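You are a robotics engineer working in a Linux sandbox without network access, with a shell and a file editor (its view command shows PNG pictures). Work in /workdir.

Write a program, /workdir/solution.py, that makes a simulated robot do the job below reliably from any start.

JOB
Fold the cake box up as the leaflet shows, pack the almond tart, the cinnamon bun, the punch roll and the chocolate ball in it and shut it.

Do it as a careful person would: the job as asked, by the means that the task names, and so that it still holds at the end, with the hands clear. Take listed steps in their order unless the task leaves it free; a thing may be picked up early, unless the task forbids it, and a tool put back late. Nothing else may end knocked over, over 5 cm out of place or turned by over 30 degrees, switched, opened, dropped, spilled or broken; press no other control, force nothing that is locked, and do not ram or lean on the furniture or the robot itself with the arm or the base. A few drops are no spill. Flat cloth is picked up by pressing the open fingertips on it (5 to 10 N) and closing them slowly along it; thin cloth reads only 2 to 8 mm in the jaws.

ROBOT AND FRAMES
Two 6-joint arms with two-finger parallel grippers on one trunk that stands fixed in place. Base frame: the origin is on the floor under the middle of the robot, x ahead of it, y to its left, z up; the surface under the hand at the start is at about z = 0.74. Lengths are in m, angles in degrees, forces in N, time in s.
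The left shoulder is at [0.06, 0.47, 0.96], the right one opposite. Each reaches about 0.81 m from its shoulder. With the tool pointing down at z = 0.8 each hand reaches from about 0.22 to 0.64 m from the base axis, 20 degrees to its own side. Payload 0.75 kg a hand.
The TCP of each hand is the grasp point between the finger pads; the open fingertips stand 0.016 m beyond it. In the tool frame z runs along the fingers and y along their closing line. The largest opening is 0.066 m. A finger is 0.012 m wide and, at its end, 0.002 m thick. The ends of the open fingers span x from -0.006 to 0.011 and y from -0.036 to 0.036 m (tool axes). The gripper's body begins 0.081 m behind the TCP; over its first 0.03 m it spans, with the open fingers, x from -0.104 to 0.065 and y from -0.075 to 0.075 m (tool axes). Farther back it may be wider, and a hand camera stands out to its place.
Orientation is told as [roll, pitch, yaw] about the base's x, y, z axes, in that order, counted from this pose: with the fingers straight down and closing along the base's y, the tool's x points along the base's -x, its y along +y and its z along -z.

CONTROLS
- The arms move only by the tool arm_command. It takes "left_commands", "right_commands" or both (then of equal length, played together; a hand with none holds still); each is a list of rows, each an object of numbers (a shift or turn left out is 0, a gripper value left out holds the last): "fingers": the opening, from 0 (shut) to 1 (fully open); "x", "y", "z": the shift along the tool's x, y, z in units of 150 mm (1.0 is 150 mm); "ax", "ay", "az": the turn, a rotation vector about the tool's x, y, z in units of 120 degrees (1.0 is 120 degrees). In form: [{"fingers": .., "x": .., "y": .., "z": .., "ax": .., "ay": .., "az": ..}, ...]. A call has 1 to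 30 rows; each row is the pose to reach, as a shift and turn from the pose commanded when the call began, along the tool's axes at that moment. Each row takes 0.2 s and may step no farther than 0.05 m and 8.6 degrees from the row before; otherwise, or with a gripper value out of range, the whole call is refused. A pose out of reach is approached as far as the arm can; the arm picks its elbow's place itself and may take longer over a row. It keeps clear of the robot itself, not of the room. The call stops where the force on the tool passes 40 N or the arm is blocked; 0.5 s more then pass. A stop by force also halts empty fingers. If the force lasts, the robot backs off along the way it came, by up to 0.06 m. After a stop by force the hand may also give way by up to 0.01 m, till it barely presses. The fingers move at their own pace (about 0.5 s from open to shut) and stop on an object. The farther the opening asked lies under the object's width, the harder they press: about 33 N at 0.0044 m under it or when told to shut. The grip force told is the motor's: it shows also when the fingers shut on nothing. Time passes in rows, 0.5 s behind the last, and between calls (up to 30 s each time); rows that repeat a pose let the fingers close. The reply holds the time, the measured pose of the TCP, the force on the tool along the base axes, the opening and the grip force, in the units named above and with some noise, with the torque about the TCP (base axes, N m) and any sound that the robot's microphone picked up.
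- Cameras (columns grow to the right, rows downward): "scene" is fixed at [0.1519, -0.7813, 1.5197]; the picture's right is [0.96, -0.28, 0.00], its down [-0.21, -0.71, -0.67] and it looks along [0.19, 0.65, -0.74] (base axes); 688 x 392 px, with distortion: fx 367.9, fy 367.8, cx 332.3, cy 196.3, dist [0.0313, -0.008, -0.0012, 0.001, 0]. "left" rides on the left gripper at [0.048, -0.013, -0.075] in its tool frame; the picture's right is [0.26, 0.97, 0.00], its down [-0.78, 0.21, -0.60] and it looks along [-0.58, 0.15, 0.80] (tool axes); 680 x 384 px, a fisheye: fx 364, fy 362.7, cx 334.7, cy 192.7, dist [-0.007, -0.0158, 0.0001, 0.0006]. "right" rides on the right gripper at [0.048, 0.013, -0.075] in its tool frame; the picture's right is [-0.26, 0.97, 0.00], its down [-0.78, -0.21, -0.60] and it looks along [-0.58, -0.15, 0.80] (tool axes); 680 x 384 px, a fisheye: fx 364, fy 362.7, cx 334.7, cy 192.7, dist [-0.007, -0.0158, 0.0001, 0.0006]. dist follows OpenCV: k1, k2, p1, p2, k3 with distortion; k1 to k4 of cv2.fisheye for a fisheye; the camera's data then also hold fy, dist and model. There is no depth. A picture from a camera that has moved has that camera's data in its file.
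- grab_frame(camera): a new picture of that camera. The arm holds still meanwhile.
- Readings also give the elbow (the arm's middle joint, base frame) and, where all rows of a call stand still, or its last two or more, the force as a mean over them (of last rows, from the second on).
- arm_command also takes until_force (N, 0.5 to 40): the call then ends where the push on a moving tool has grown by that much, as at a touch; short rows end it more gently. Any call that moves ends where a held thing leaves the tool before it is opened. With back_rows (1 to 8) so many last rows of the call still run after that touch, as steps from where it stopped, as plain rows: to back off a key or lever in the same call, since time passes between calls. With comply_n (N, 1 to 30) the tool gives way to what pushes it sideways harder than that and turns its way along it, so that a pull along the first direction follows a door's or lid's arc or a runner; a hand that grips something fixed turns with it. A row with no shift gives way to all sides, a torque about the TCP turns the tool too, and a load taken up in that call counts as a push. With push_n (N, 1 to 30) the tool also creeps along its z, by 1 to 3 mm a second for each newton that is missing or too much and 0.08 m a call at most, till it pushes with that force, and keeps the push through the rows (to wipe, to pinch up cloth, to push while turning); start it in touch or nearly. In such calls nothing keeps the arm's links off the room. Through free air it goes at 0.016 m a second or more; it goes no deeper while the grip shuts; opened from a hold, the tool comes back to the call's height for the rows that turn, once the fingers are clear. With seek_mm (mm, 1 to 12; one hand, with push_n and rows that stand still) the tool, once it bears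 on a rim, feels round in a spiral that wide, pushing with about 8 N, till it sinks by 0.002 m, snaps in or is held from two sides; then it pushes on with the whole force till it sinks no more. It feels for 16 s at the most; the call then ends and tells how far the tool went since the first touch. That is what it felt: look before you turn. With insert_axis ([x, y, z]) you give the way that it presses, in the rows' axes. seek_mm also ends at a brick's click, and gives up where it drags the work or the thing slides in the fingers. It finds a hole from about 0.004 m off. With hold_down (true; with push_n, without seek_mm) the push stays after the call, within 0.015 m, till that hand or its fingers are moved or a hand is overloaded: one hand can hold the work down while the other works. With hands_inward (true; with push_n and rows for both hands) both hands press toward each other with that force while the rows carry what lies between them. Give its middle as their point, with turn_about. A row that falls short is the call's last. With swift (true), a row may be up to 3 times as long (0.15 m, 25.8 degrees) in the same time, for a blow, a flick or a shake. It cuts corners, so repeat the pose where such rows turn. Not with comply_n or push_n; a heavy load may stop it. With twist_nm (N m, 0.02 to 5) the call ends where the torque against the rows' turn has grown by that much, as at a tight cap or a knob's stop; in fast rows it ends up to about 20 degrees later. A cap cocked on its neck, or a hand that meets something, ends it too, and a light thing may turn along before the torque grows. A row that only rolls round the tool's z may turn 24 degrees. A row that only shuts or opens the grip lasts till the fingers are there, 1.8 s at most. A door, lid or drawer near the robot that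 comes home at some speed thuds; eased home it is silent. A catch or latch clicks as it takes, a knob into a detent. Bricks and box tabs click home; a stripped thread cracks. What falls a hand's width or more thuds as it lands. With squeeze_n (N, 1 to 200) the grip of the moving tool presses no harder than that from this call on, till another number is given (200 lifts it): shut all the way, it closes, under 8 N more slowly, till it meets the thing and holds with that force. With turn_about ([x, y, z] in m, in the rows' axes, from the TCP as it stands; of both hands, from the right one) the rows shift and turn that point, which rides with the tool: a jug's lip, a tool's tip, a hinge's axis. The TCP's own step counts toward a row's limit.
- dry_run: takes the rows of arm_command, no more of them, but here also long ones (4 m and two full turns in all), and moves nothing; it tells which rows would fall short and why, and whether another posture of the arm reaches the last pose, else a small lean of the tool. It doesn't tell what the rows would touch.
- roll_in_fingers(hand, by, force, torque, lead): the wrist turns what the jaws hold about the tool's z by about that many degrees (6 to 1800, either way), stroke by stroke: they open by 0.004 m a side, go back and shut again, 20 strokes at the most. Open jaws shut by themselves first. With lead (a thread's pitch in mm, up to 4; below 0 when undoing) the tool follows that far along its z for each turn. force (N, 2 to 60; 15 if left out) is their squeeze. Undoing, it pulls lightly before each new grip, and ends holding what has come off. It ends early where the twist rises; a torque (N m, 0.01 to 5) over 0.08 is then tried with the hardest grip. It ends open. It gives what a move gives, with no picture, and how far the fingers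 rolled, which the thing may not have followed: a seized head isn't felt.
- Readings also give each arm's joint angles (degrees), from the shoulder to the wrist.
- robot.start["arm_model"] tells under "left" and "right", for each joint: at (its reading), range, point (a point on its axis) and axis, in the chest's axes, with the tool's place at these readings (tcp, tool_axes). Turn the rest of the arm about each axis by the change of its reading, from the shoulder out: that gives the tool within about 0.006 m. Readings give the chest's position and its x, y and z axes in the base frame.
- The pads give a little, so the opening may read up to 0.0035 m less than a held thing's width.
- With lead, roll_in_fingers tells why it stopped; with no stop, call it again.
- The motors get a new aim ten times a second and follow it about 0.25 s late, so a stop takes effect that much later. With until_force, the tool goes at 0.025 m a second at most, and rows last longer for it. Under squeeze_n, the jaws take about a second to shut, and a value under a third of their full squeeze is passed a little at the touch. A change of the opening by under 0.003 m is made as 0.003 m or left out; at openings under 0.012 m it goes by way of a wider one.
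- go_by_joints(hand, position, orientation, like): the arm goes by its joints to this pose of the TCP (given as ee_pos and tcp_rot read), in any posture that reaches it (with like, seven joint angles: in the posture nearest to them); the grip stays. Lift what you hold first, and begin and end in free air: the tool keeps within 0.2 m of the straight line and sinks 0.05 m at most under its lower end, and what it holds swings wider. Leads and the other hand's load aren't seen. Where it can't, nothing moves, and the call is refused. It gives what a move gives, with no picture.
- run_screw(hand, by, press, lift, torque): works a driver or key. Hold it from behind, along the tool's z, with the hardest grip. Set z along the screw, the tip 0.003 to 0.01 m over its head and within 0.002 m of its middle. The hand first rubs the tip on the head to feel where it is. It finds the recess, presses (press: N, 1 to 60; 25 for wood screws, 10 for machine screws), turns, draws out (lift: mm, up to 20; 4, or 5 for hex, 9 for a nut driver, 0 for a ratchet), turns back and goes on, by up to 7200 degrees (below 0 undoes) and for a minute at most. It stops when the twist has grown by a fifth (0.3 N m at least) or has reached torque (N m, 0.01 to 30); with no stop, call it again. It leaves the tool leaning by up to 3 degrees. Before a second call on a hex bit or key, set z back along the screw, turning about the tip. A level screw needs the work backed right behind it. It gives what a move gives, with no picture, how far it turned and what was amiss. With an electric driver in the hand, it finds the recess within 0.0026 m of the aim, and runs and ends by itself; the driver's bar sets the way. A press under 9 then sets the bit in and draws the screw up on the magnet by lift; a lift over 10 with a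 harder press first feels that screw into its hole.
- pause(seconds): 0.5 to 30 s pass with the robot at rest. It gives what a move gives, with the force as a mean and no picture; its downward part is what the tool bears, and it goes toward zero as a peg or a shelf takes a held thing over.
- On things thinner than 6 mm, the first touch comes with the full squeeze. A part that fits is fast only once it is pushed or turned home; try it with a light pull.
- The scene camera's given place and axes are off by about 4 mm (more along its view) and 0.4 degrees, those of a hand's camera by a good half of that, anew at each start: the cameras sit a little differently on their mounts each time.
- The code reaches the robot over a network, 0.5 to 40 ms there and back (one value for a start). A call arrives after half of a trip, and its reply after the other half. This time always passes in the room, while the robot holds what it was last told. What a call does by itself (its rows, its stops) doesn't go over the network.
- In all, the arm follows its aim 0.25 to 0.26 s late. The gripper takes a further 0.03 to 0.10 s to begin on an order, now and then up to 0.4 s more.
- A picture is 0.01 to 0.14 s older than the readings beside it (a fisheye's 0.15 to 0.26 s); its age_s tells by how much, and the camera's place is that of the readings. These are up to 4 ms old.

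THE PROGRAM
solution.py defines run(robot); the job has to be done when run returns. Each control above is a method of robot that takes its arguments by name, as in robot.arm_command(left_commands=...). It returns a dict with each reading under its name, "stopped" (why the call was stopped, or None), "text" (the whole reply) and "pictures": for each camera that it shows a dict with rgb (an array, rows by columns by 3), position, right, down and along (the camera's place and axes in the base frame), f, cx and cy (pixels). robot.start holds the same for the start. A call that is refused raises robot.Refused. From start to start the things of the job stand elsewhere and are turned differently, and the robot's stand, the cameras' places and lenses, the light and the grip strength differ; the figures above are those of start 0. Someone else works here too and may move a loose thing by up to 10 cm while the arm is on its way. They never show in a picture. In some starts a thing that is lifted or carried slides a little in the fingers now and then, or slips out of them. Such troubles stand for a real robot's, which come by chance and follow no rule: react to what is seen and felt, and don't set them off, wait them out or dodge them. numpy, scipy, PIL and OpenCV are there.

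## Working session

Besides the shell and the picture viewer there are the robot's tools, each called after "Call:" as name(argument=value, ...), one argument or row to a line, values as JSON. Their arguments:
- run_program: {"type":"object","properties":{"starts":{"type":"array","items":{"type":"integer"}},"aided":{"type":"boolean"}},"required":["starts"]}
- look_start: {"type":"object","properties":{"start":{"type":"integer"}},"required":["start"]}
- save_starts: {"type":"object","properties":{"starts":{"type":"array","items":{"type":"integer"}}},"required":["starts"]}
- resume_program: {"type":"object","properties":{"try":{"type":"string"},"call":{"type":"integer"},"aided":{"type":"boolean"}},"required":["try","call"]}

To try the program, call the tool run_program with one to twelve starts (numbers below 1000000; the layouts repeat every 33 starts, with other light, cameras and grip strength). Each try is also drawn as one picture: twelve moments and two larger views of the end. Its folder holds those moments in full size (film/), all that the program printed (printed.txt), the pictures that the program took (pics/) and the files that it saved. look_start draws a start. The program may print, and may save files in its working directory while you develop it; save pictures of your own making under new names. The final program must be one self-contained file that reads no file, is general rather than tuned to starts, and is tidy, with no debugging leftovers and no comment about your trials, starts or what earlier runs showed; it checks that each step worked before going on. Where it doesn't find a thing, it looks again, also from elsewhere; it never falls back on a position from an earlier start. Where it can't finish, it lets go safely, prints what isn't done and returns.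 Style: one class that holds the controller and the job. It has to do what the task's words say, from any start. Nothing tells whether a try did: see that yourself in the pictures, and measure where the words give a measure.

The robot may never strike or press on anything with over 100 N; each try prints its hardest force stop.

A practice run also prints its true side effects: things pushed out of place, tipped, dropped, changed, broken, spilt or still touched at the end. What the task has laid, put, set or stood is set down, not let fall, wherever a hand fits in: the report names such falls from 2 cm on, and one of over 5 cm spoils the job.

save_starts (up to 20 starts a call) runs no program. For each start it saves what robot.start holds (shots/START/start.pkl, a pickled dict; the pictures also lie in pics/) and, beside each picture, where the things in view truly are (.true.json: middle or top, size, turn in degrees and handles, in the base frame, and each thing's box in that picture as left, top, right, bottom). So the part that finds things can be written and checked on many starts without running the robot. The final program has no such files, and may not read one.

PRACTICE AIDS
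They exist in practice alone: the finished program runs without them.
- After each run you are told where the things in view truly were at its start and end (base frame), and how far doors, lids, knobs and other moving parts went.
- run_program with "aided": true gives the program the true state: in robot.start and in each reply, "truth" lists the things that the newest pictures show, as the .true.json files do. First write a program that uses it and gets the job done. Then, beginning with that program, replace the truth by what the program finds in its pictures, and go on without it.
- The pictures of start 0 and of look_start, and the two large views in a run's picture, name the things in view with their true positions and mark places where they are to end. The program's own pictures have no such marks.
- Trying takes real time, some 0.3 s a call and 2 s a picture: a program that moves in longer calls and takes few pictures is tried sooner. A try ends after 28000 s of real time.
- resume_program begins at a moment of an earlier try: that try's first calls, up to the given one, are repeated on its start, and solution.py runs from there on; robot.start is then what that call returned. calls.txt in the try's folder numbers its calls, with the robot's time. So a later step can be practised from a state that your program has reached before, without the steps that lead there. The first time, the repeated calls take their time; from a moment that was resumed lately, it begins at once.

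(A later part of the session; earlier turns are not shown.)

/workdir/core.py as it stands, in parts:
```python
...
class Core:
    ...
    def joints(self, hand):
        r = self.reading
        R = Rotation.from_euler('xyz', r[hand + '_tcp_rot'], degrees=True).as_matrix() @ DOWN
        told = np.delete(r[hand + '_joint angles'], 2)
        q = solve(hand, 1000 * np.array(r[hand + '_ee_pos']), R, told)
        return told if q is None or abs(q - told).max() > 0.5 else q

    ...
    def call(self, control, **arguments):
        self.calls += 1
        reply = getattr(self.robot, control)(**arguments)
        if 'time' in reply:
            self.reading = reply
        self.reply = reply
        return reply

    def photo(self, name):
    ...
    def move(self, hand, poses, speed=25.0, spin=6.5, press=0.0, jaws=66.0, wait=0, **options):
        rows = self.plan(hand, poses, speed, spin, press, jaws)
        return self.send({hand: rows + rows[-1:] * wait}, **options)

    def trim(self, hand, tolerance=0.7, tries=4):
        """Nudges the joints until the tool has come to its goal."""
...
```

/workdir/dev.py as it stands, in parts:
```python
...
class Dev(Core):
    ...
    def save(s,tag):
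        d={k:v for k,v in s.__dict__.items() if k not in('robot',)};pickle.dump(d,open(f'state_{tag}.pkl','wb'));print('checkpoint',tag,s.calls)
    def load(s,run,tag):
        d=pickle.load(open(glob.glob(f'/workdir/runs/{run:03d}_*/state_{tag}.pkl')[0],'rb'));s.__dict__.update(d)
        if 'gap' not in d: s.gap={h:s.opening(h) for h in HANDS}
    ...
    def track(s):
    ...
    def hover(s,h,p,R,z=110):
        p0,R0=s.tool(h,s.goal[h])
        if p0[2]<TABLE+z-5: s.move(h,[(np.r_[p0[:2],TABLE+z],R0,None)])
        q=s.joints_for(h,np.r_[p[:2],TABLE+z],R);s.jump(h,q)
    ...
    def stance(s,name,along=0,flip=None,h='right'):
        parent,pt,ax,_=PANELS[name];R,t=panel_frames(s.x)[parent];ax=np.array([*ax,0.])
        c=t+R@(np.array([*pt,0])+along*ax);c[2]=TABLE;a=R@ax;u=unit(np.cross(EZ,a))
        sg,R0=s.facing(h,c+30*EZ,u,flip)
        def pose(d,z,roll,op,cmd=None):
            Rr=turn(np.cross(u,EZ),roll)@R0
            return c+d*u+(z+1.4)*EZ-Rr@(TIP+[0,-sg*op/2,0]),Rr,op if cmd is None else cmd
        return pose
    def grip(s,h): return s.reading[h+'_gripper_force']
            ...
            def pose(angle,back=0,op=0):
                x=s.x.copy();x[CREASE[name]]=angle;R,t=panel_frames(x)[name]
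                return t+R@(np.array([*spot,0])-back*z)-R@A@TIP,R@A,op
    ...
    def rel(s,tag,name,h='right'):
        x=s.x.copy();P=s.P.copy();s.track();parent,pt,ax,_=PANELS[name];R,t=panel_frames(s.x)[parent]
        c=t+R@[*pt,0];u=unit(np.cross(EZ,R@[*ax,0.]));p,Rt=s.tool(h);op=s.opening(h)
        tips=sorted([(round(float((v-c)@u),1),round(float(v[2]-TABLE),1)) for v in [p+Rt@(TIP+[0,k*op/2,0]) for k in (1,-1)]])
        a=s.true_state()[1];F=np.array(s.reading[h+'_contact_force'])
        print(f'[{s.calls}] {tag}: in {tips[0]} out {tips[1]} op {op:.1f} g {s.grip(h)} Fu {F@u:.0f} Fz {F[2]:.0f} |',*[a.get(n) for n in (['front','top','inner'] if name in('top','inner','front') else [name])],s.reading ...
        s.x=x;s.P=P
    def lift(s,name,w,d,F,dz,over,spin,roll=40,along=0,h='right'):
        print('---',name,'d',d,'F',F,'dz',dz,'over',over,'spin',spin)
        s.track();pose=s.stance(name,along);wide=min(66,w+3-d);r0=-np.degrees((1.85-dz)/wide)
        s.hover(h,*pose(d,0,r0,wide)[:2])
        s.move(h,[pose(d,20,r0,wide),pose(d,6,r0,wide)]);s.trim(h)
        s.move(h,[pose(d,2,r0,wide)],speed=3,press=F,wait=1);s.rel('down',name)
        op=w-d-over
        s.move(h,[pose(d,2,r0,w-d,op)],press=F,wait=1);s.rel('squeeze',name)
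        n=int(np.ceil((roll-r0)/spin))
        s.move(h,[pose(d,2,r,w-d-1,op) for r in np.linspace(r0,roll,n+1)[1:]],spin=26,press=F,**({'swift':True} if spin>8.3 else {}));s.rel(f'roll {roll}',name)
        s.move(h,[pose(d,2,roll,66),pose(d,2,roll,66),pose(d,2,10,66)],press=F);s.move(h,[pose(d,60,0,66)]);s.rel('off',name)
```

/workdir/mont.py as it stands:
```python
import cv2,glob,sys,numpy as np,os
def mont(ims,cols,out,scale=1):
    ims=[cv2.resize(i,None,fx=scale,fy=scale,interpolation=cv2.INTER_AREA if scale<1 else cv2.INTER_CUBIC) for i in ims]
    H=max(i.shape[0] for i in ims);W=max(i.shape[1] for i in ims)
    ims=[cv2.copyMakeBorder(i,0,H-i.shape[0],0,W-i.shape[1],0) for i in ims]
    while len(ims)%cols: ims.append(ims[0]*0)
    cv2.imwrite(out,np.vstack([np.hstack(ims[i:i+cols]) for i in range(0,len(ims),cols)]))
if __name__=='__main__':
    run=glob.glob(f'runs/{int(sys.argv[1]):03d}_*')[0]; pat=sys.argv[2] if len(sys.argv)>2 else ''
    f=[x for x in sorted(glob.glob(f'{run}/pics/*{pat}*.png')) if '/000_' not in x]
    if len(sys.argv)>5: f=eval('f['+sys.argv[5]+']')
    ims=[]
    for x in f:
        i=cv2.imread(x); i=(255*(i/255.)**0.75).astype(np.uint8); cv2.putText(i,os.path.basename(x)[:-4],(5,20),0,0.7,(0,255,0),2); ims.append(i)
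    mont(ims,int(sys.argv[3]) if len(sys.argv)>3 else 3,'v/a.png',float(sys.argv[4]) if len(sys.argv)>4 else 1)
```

Call:
resume_program(
  try="029_start12",
  call=197,
  aided=true,
)

```text
start 12: the program ran to its end; ended at 315 s after 52 calls; force stops 1, the hardest at 48 N; side effects: none; picture: runs/031_start12/film.png
truly, at the start (base frame, m): cake box middle [0.43, -0.204, 0.741], turned 166.0 degrees; almond tart middle [0.461, 0.078, 0.752], turned -9.0 degrees; cake box inside top [0.43, -0.205, 0.742], turned 166.0 degrees; cinnamon bun middle [0.375, 0.073, 0.753], turned 63.0 degrees; punch roll middle [0.327, 0.167, 0.752], turned -82.0 degrees; chocolate ball middle [0.531, 0.148, 0.756], turned -118.0 degrees; cake box right side middle [0.324, -0.177, 0.741], turned to -0.0 degrees (shut 90.0, open 0.0); cake box front wall middle [0.457, -0.094, 0.741], turned to -0.0 degrees (shut 90.0, open 0.0); cake box right front ear middle [0.351, -0.067, 0.741], turned to -0.0 degrees (shut 90.0, open 0.0); cake box back wall middle [0.403, -0.314, 0.741], turned to -0.0 degrees (shut 90.0, open 0.0); cake box right back ear middle [0.297, -0.287, 0.741], turned to 0.0 degrees (shut 90.0, open 0.0); cake box wall top middle [0.464, -0.066, 0.741], turned to -0.0 degrees (shut 90.0, open 0.0); cake box left side middle [0.536, -0.23, 0.741], turned to -0.0 degrees (shut 90.0, open 0.0); cake box inner wall middle [0.471, -0.039, 0.741], turned to -0.0 degrees (shut 90.0, open 0.0); cake box left front ear middle [0.563, -0.119, 0.741], turned to -0.0 degrees (shut 90.0, open 0.0); cake box left back ear middle [0.509, -0.339, 0.741], turned to 0.0 degrees (shut 90.0, open 0.0)
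truly, at the end (base frame, m): cake box middle [0.397, -0.201, 0.741], turned 173.0 degrees; almond tart middle [0.461, 0.078, 0.752], turned -9.0 degrees; cake box inside top [0.397, -0.202, 0.742], turned 173.0 degrees; cinnamon bun middle [0.375, 0.073, 0.753], turned 63.0 degrees; punch roll middle [0.327, 0.167, 0.752], turned -82.0 degrees; chocolate ball middle [0.531, 0.148, 0.756], turned -118.0 degrees; cake box lid flap middle [0.359, -0.526, 0.741], turned to 0.5 degrees (shut 90.0, open 0.0); cake box lid middle [0.371, -0.422, 0.741], turned to 0.0 degrees (shut 90.0, open 0.0); cake box left lid wing middle [0.47, -0.437, 0.741], turned to 0.1 degrees (shut 90.0, open 0.0); cake box right lid wing middle [0.271, -0.414, 0.747], turned to 18.2 degrees (shut 90.0, open 0.0); cake box back wall middle [0.384, -0.313, 0.741], turned to -0.0 degrees (shut 90.0, open 0.0); cake box right back ear middle [0.294, -0.302, 0.766], turned to -1.1 degrees (shut 90.0, open 0.0); cake box left side middle [0.486, -0.211, 0.766], turned to 75.9 degrees (shut 90.0, open 0.0); cake box right side middle [0.308, -0.19, 0.766], turned to 75.8 degrees (shut 90.0, open 0.0); cake box left front ear middle [0.469, -0.118, 0.773], turned to 79.8 degrees (shut 90.0, open 0.0); cake box right front ear middle [0.346, -0.104, 0.773], turned to 80.0 degrees (shut 90.0, open 0.0)
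truly, parts that move: cake box right side turns from 90 (shut) to 0 (open) degrees: -0 at the start, -0 to 75.8 on the way, 75.8 at the end; cake box front wall turns from 90 (shut) to 0 (open) degrees: -0 at the start, -0 to 0.9 on the way, -0 at the end; cake box right front ear turns from 90 (shut) to 0 (open) degrees: -0 at the start, -0 to 80.2 on the way, 80 at the end; cake box back wall turns from 90 (shut) to 0 (open) degrees: -0 at the start, -0 to -0 on the way, -0 at the end; cake box right back ear turns from 90 (shut) to 0 (open) degrees: 0 at the start, -1.1 to 0 on the way, -1.1 at the end; cake box wall top turns from 90 (shut) to 0 (open) degrees: -0 at the start, -0 to 0.3 on the way, 0.3 at the end; cake box left side turns from 90 (shut) to 0 (open) degrees: -0 at the start, -0 to 76.2 on the way, 75.9 at the end; cake box inner wall turns from 90 (shut) to 0 (open) degrees: -0 at the start, -0 to -0 on the way, -0 at the end
--- inner d -11 F 22 dz -0.3 over 3.5 spin 8.2
[205] down: in (-9.7, 2.6) out (54.2, 0.5) op 63.9 g 0.0 Fu 2 Fz 15 | 0.2 0.0 -0.0 
[206] squeeze: in (-7.9, 2.7) out (49.5, 1.2) op 57.4 g 0.1 Fu 5 Fz 7 | -0.0 0.2 -0.0 
[207] roll 40: in (-9.2, 4.1) out (34.8, 39.7) op 56.6 g 0.0 Fu 4 Fz 9 | -0.0 0.2 -0.0 
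[209] off: in (-4.9, 61.9) out (60.7, 61.9) op 65.6 g 0.0 Fu -10 Fz 1 | -0.0 0.3 -0.0 
--- wing+ d -7 F 22 dz -0.3 over 3 spin 14
[218] down: in (-3.9, 3.4) out (49.8, 1.7) op 53.7 g 0.1 Fu 1 Fz 24 | 0.9 
[219] squeeze: in (-3.6, 3.5) out (45.4, 2.1) op 49.0 g 4.5 Fu 8 Fz 21 | 1.2 
[220] roll 40: in (-3.7, 3.7) out (32.3, 33.4) op 46.7 g 0.0 Fu 11 Fz 20 | 46.6 
[222] off: in (-8.1, 61.0) out (57.8, 60.0) op 66.0 g 0.0 Fu -5 Fz -1 | 18.2 
--- wing- d -7 F 22 dz -0.3 over 3 spin 8.2
[231] down: in (-9.6, 2.7) out (43.8, 0.1) op 53.5 g 0.1 Fu -1 Fz 14 | 0.1 
[232] squeeze: in (-4.8, 2.3) out (43.3, 0.4) op 48.2 g 2.4 Fu 5 Fz 7 | 0.1 
[233] roll 40: in (-5.6, 3.6) out (36.8, 22.9) op 46.6 g 0.1 Fu 4 Fz 6 | 0.0 
[235] off: in (26.2, 74.2) out (91.3, 63.4) op 66.0 g 0.0 Fu -9 Fz 1 | 0.1 
--- flap d -7 F 22 dz -0.3 over 4 spin 21
[244] down: in (-7.0, 2.7) out (48.4, 0.6) op 55.4 g 0.0 Fu -0 Fz 14 | 0.1 
[245] squeeze: in (-6.3, 2.8) out (44.0, 0.8) op 50.4 g 6.5 Fu 2 Fz 5 | 0.1 
[246] roll 40: in (-6.7, 3.3) out (29.7, 32.6) op 46.7 g 0.0 Fu 3 Fz 19 | 0.5 
[248] off: in (-7.6, 61.4) out (58.1, 61.4) op 65.7 g 0.1 Fu -1 Fz -4 | 0.5
```

```bash
cd /workdir && cat > solution.py <<'EOF'
import sys;sys.path.insert(0,'/workdir')
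from dev import *
def run(robot):
    s=Dev(robot);s.load(29,'b');h='right'
    name,w,d,F='flap',45.4,-8,22
    for over in (1.5,3,5):
        s.track();pose=s.stance(name,0);wide=min(66,w+3-d);r0=-np.degrees(2.1/wide)
        if over==1.5: s.hover(h,*pose(d,0,r0,wide)[:2])
        s.move(h,[pose(d,20,r0,wide),pose(d,6,r0,wide)]);s.trim(h)
        s.move(h,[pose(d,2,r0,wide)],speed=3,press=F,wait=1);s.rel('down',name)
        op=w-d-over
        s.move(h,[pose(d,2,r0,w-d,op)],press=F,wait=1);s.rel('squeeze',name)
        sh=s.photo(h)
        for r in (1,4,7):
            s.move(h,[pose(d,2,r,w-d,op)],press=F);s.rel(f'roll {r}',name)
        for t in (1,3):
            s.call('pause',seconds=t);s.rel('pause',name)
        sh=s.photo(h)
        s.move(h,[pose(d,2,7,wide),pose(d,20,7,wide)]);s.photo('scene')
EOF
```

```text
(no output)
```

Call:
resume_program(
  try="029_start12",
  call=197,
  aided=true,
)

```text
start 12: the program ran to its end; ended at 313 s after 56 calls; force stops 0; side effects: none; picture: runs/032_start12/film.png
truly, at the start (base frame, m): cake box middle [0.43, -0.204, 0.741], turned 166.0 degrees; almond tart middle [0.461, 0.078, 0.752], turned -9.0 degrees; cake box inside top [0.43, -0.205, 0.742], turned 166.0 degrees; cinnamon bun middle [0.375, 0.073, 0.753], turned 63.0 degrees; punch roll middle [0.327, 0.167, 0.752], turned -82.0 degrees; chocolate ball middle [0.531, 0.148, 0.756], turned -118.0 degrees; cake box right side middle [0.324, -0.177, 0.741], turned to -0.0 degrees (shut 90.0, open 0.0); cake box front wall middle [0.457, -0.094, 0.741], turned to -0.0 degrees (shut 90.0, open 0.0); cake box right front ear middle [0.351, -0.067, 0.741], turned to -0.0 degrees (shut 90.0, open 0.0); cake box back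 wall middle [0.403, -0.314, 0.741], turned to -0.0 degrees (shut 90.0, open 0.0); cake box right back ear middle [0.297, -0.287, 0.741], turned to 0.0 degrees (shut 90.0, open 0.0); cake box wall top middle [0.464, -0.066, 0.741], turned to -0.0 degrees (shut 90.0, open 0.0); cake box left side middle [0.536, -0.23, 0.741], turned to -0.0 degrees (shut 90.0, open 0.0); cake box inner wall middle [0.471, -0.039, 0.741], turned to -0.0 degrees (shut 90.0, open 0.0); cake box left front ear middle [0.563, -0.119, 0.741], turned to -0.0 degrees (shut 90.0, open 0.0); cake box left back ear middle [0.509, -0.339, 0.741], turned to 0.0 degrees (shut 90.0, open 0.0)
truly, at the end (base frame, m): cake box middle [0.394, -0.2, 0.741], turned 174.0 degrees; almond tart middle [0.461, 0.078, 0.752], turned -9.0 degrees; cake box inside top [0.394, -0.201, 0.742], turned 174.0 degrees; cinnamon bun middle [0.375, 0.073, 0.753], turned 63.0 degrees; punch roll middle [0.327, 0.167, 0.752], turned -82.0 degrees; chocolate ball middle [0.531, 0.148, 0.756], turned -118.0 degrees; cake box lid flap middle [0.359, -0.526, 0.741], turned to 0.0 degrees (shut 90.0, open 0.0); cake box lid middle [0.37, -0.421, 0.741], turned to 0.0 degrees (shut 90.0, open 0.0); cake box left lid wing middle [0.47, -0.436, 0.741], turned to 0.1 degrees (shut 90.0, open 0.0); cake box right lid wing middle [0.27, -0.414, 0.741], turned to 0.9 degrees (shut 90.0, open 0.0); cake box back wall middle [0.382, -0.312, 0.741], turned to -0.0 degrees (shut 90.0, open 0.0); cake box left back ear middle [0.472, -0.321, 0.766], turned to -1.1 degrees (shut 90.0, open 0.0); cake box right back ear middle [0.292, -0.302, 0.766], turned to -1.1 degrees (shut 90.0, open 0.0); cake box left side middle [0.484, -0.209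, 0.766], turned to 76.1 degrees (shut 90.0, open 0.0); cake box right side middle [0.305, -0.19, 0.766], turned to 75.8 degrees (shut 90.0, open 0.0); cake box left front ear middle [0.466, -0.117, 0.773], turned to 79.8 degrees (shut 90.0, open 0.0)
truly, parts that move: cake box right side turns from 90 (shut) to 0 (open) degrees: -0 at the start, -0 to 75.8 on the way, 75.8 at the end; cake box front wall turns from 90 (shut) to 0 (open) degrees: -0 at the start, -0 to 0.9 on the way, 0.9 at the end; cake box right front ear turns from 90 (shut) to 0 (open) degrees: -0 at the start, -0 to 80.2 on the way, 80.2 at the end; cake box back wall turns from 90 (shut) to 0 (open) degrees: -0 at the start, -0 to -0 on the way, -0 at the end; cake box right back ear turns from 90 (shut) to 0 (open) degrees: 0 at the start, -1.1 to 0 on the way, -1.1 at the end; cake box wall top turns from 90 (shut) to 0 (open) degrees: -0 at the start, -0 to -0 on the way, 0 at the end; cake box left side turns from 90 (shut) to 0 (open) degrees: -0 at the start, -0 to 76.2 on the way, 76.1 at the end; cake box inner wall turns from 90 (shut) to 0 (open) degrees: -0 at the start, -0 to -0 on the way, -0 at the end
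[205] down: in (-8.4, 2.7) out (48.3, 0.5) op 56.8 g 0.1 Fu -0 Fz 18 | 0.1 
[206] squeeze: in (-8.3, 2.8) out (44.1, 0.7) op 52.5 g 2.6 Fu 2 Fz 11 | 0.1 
[209] roll 1: in (-8.3, 2.8) out (44.1, 3.4) op 52.4 g 2.1 Fu 1 Fz 10 | 3.6 
[210] roll 4: in (-8.4, 2.8) out (43.9, 6.3) op 52.4 g 2.2 Fu 2 Fz 12 | 7.1 
[211] roll 7: in (-8.5, 2.9) out (42.8, 8.9) op 51.6 g 0.0 Fu 0 Fz 12 | 0.6 
[212] pause: in (-8.5, 3.0) out (42.7, 9.0) op 51.6 g 0.0 Fu 0 Fz 11 | 0.6 
[213] pause: in (-8.5, 3.0) out (42.7, 9.0) op 51.6 g 0.0 Fu 1 Fz 11 | 0.6 
[223] down: in (-8.8, 2.7) out (48.7, 0.4) op 57.6 g 0.2 Fu -0 Fz 16 | 0.6 
[224] squeeze: in (-8.3, 2.8) out (43.9, 0.7) op 52.2 g 5.5 Fu 2 Fz 11 | 0.6 
[227] roll 1: in (-8.2, 2.7) out (43.9, 3.5) op 52.2 g 5.3 Fu 2 Fz 12 | 4.4 
[228] roll 4: in (-8.3, 2.9) out (43.7, 6.4) op 52.1 g 5.0 Fu 2 Fz 10 | 7.9 
[229] roll 7: in (-8.4, 2.8) out (43.2, 9.0) op 52.0 g 4.6 Fu 0 Fz 10 | 11.5 
[230] pause: in (-8.4, 2.8) out (43.1, 9.1) op 51.9 g 4.8 Fu 0 Fz 11 | 11.5 
[231] pause: in (-8.3, 2.8) out (43.2, 9.1) op 51.9 g 4.4 Fu 1 Fz 11 | 11.5 
[241] down: in (-7.7, 2.6) out (48.6, 0.6) op 56.3 g 0.1 Fu -0 Fz 16 | 0.0 
[242] squeeze: in (-6.7, 2.5) out (44.2, 0.6) op 50.9 g 8.4 Fu 2 Fz 9 | 0.1 
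[245] roll 1: in (-6.6, 3.0) out (44.1, 3.7) op 50.7 g 8.0 Fu 1 Fz 9 | 3.4 
[246] roll 4: in (-6.9, 2.7) out (43.7, 6.0) op 50.7 g 7.9 Fu 2 Fz 8 | 6.8 
[247] roll 7: in (-6.7, 2.9) out (43.4, 9.0) op 50.5 g 7.1 Fu 1 Fz 9 | 10.5 
[248] pause: in (-6.7, 3.0) out (43.4, 9.1) op 50.5 g 6.8 Fu 1 Fz 9 | 10.6 
[249] pause: in (-6.7, 3.0) out (43.4, 9.1) op 50.5 g 6.9 Fu 1 Fz 9 | 10.6
```

```bash
cd /workdir && python3 - <<'EOF'
s=open('dev.py').read()
i=s.index("    def lift(")
s=s[:i]+'''    def lift(s,name,w,d,F,over,rolls=(12,24,36,48),along=0,h='right'):
        print('---',name,'d',d,'F',F,'over',over)
        s.track();pose=s.stance(name,along);wide=min(66,w+3-d);r0=-np.degrees(2.1/wide)
        s.hover(h,*pose(d,0,r0,wide)[:2])
        s.move(h,[pose(d,20,r0,wide),pose(d,6,r0,wide)]);s.trim(h)
        s.move(h,[pose(d,2,r0,wide)],speed=3,press=F,wait=1);s.rel('down',name)
        op=w-d-over
        s.move(h,[pose(d,2,r0,w-d-1,op)],press=F,wait=1);s.rel('squeeze',name)
        for r in rolls:
            ok=s.move(h,[pose(d,2,r,w-d-1-r/20,op)],spin=4.5,press=F);s.rel(f'roll {r}',name)
            if name=='wing-': print(s.joints(h),s.goal[h],s.reading['text'][:150] if r==36 else '')
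            if s.grip(h)<1 or not ok: break
        s.move(h,[pose(d,2,r,66),pose(d,2,r,66),pose(d,2,10,66)],press=F);s.move(h,[pose(d,60,0,66)]);s.rel('off',name)
'''
open('dev.py','w').write(s)
EOF
cat > solution.py <<'EOF'
import sys;sys.path.insert(0,'/workdir')
from dev import *
def run(robot):
    s=Dev(robot);s.load(29,'b');h='right'
    s.lift('inner',50.6,-10,30,6.5);s.photo('scene')
    s.lift('wing+',44,-7,30,5,along=-15);s.photo('scene')
    s.lift('flap',45.4,-7,30,6);s.photo('scene')
    s.lift('wing-',44,-7,30,6,along=15);s.photo('scene');s.save('a')
EOF
```

```text
(no output)
```

Call:
resume_program(
  try="029_start12",
  call=197,
  aided=true,
)

```text
start 12: the program crashed; ended at 288 s after 30 calls; force stops 1, the hardest at 52 N; side effects: cake box lid is still touched; picture: runs/033_start12/film.png
truly, at the start (base frame, m): cake box middle [0.43, -0.204, 0.741], turned 166.0 degrees; almond tart middle [0.461, 0.078, 0.752], turned -9.0 degrees; cake box inside top [0.43, -0.205, 0.742], turned 166.0 degrees; cinnamon bun middle [0.375, 0.073, 0.753], turned 63.0 degrees; punch roll middle [0.327, 0.167, 0.752], turned -82.0 degrees; chocolate ball middle [0.531, 0.148, 0.756], turned -118.0 degrees; cake box right side middle [0.324, -0.177, 0.741], turned to -0.0 degrees (shut 90.0, open 0.0); cake box front wall middle [0.457, -0.094, 0.741], turned to -0.0 degrees (shut 90.0, open 0.0); cake box right front ear middle [0.351, -0.067, 0.741], turned to -0.0 degrees (shut 90.0, open 0.0); cake box back wall middle [0.403, -0.314, 0.741], turned to -0.0 degrees (shut 90.0, open 0.0); cake box right back ear middle [0.297, -0.287, 0.741], turned to 0.0 degrees (shut 90.0, open 0.0); cake box wall top middle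 [0.464, -0.066, 0.741], turned to -0.0 degrees (shut 90.0, open 0.0); cake box left side middle [0.536, -0.23, 0.741], turned to -0.0 degrees (shut 90.0, open 0.0); cake box inner wall middle [0.471, -0.039, 0.741], turned to -0.0 degrees (shut 90.0, open 0.0); cake box left front ear middle [0.563, -0.119, 0.741], turned to -0.0 degrees (shut 90.0, open 0.0); cake box left back ear middle [0.509, -0.339, 0.741], turned to 0.0 degrees (shut 90.0, open 0.0)
truly, at the end (base frame, m): cake box middle [0.391, -0.205, 0.746], turned 175.0 degrees; almond tart middle [0.461, 0.078, 0.752], turned -9.0 degrees; cake box inside top [0.391, -0.207, 0.747], turned 175.0 degrees; cinnamon bun middle [0.375, 0.073, 0.753], turned 63.0 degrees; punch roll middle [0.327, 0.167, 0.752], turned -82.0 degrees; cake box right lid wing middle [0.273, -0.423, 0.751], turned to 22.9 degrees (shut 90.0, open 0.0); cake box lid middle [0.372, -0.427, 0.748], turned to -0.2 degrees (shut 90.0, open 0.0); cake box right back ear middle [0.29, -0.31, 0.768], turned to -1.1 degrees (shut 90.0, open 0.0); cake box lid flap middle [0.364, -0.532, 0.749], turned to 0.1 degrees (shut 90.0, open 0.0); cake box back wall middle [0.381, -0.318, 0.747], turned to 0.1 degrees (shut 90.0, open 0.0); cake box left lid wing middle [0.472, -0.439, 0.753], turned to 0.1 degrees (shut 90.0, open 0.0); cake box left back ear middle [0.47, -0.325, 0.776], turned to -1.1 degrees (shut 90.0, open 0.0); cake box right side middle [0.3, -0.198, 0.767], turned to 75.8 degrees (shut 90.0, open 0.0); cake box left side middle [0.479, -0.213, 0.776], turned to 75.9 degrees (shut 90.0, open 0.0); cake box right front ear middle [0.335, -0.111, 0.774], turned to 80.1 degrees (shut 90.0, open 0.0); cake box left front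 ear middle [0.458, -0.121, 0.78], turned to 79.8 degrees (shut 90.0, open 0.0)
truly, parts that move: cake box right side turns from 90 (shut) to 0 (open) degrees: -0 at the start, -0 to 75.8 on the way, 75.8 at the end; cake box front wall turns from 90 (shut) to 0 (open) degrees: -0 at the start, -0 to 0.9 on the way, -0 at the end; cake box right front ear turns from 90 (shut) to 0 (open) degrees: -0 at the start, -0 to 80.2 on the way, 80.1 at the end; cake box back wall turns from 90 (shut) to 0 (open) degrees: -0 at the start, -0.1 to 0.1 on the way, 0.1 at the end; cake box right back ear turns from 90 (shut) to 0 (open) degrees: 0 at the start, -1.1 to 0 on the way, -1.1 at the end; cake box wall top turns from 90 (shut) to 0 (open) degrees: -0 at the start, -0 to 13.4 on the way, 0.5 at the end; cake box left side turns from 90 (shut) to 0 (open) degrees: -0 at the start, -0 to 76.2 on the way, 75.9 at the end; cake box inner wall turns from 90 (shut) to 0 (open) degrees: -0 at the start, -0.1 to 14.1 on the way, 2.8 at the end
--- inner d -10 F 30 over 6.5
[205] down: in (-11.4, 2.4) out (52.0, 0.3) op 63.4 g 0.0 Fu -6 Fz 22 | 0.1 0.0 -0.0 
[206] squeeze: in (-8.5, 2.6) out (49.0, 0.9) op 57.5 g 9.7 Fu 9 Fz 12 | -0.0 0.3 -0.1 
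[207] roll 12: in (-8.3, 3.0) out (47.8, 14.2) op 57.2 g 8.6 Fu 9 Fz 12 | -0.0 7.0 7.6 
[208] roll 24: in (-7.5, 3.6) out (44.0, 25.6) op 56.0 g 4.6 Fu 9 Fz 10 | -0.0 13.4 14.1 
[209] roll 36: in (-7.9, 3.8) out (35.6, 34.4) op 53.2 g 0.0 Fu 5 Fz 14 | -0.0 0.3 2.8 
[211] off: in (-2.3, 61.3) out (63.6, 61.4) op 66.0 g 0.1 Fu -11 Fz 2 | -0.0 0.5 2.8 
--- wing+ d -7 F 30 over 5
[220] down: in (-3.6, 3.3) out (50.1, 1.4) op 53.7 g 0.1 Fu -1 Fz 25 | 0.9 
[221] squeeze: in (-2.8, 3.0) out (45.2, 1.8) op 48.0 g 7.8 Fu 11 Fz 28 | 1.3 
[222] roll 12: in (-2.9, 3.2) out (43.5, 13.6) op 47.6 g 6.4 Fu 12 Fz 30 | 16.7 
[223] roll 24: in (-3.0, 3.4) out (39.7, 22.8) op 46.9 g 3.6 Fu 13 Fz 29 | 29.5 
[224] roll 36: in (-3.0, 3.5) out (34.3, 30.8) op 46.2 g 1.3 Fu 15 Fz 30 | 42.3 
[225] roll 48: in (-3.3, 3.3) out (27.1, 37.0) op 45.4 g 0.1 Fu 16 Fz 33 | 54.3 
Traceback (most recent call last):
  File "solution.py", line 6, in run
    s.lift('wing+',44,-7,30,5,along=-15);s.photo('scene')
    ~~~~~~^^^^^^^^^^^^^^^^^^^^^^^^^^^^^^
  File "/workdir/dev.py", line 154, in lift
    s.move(h,[pose(d,2,r,66),pose(d,2,r,66),pose(d,2,10,66)],press=F);s.move(h,[pose(d,60,0,66)]);s.rel('off',name)
                                                                      ~~~~~~^^^^^^^^^^^^^^^^^^^^^
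  File "/workdir/core.py", line 480, in move
    return self.send({hand: rows + rows[-1:] * wait}, **options)
           ~~~~~~~~~^^^^^^^^^^^^^^^^^^^^^^^^^^^^^^^^^^^^^^^^^^^^
  File "/workdir/core.py", line 450, in send
    if self.call('arm_command', **commands, **options)['stopped']:
       ~~~~~~~~~^^^^^^^^^^^^^^^^^^^^^^^^^^^^^^^^^^^^^^
  File "/workdir/core.py", line 257, in call
    reply = getattr(self.robot, control)(**arguments)
Refused: row 1 steps farther than a row can; nothing moved
```

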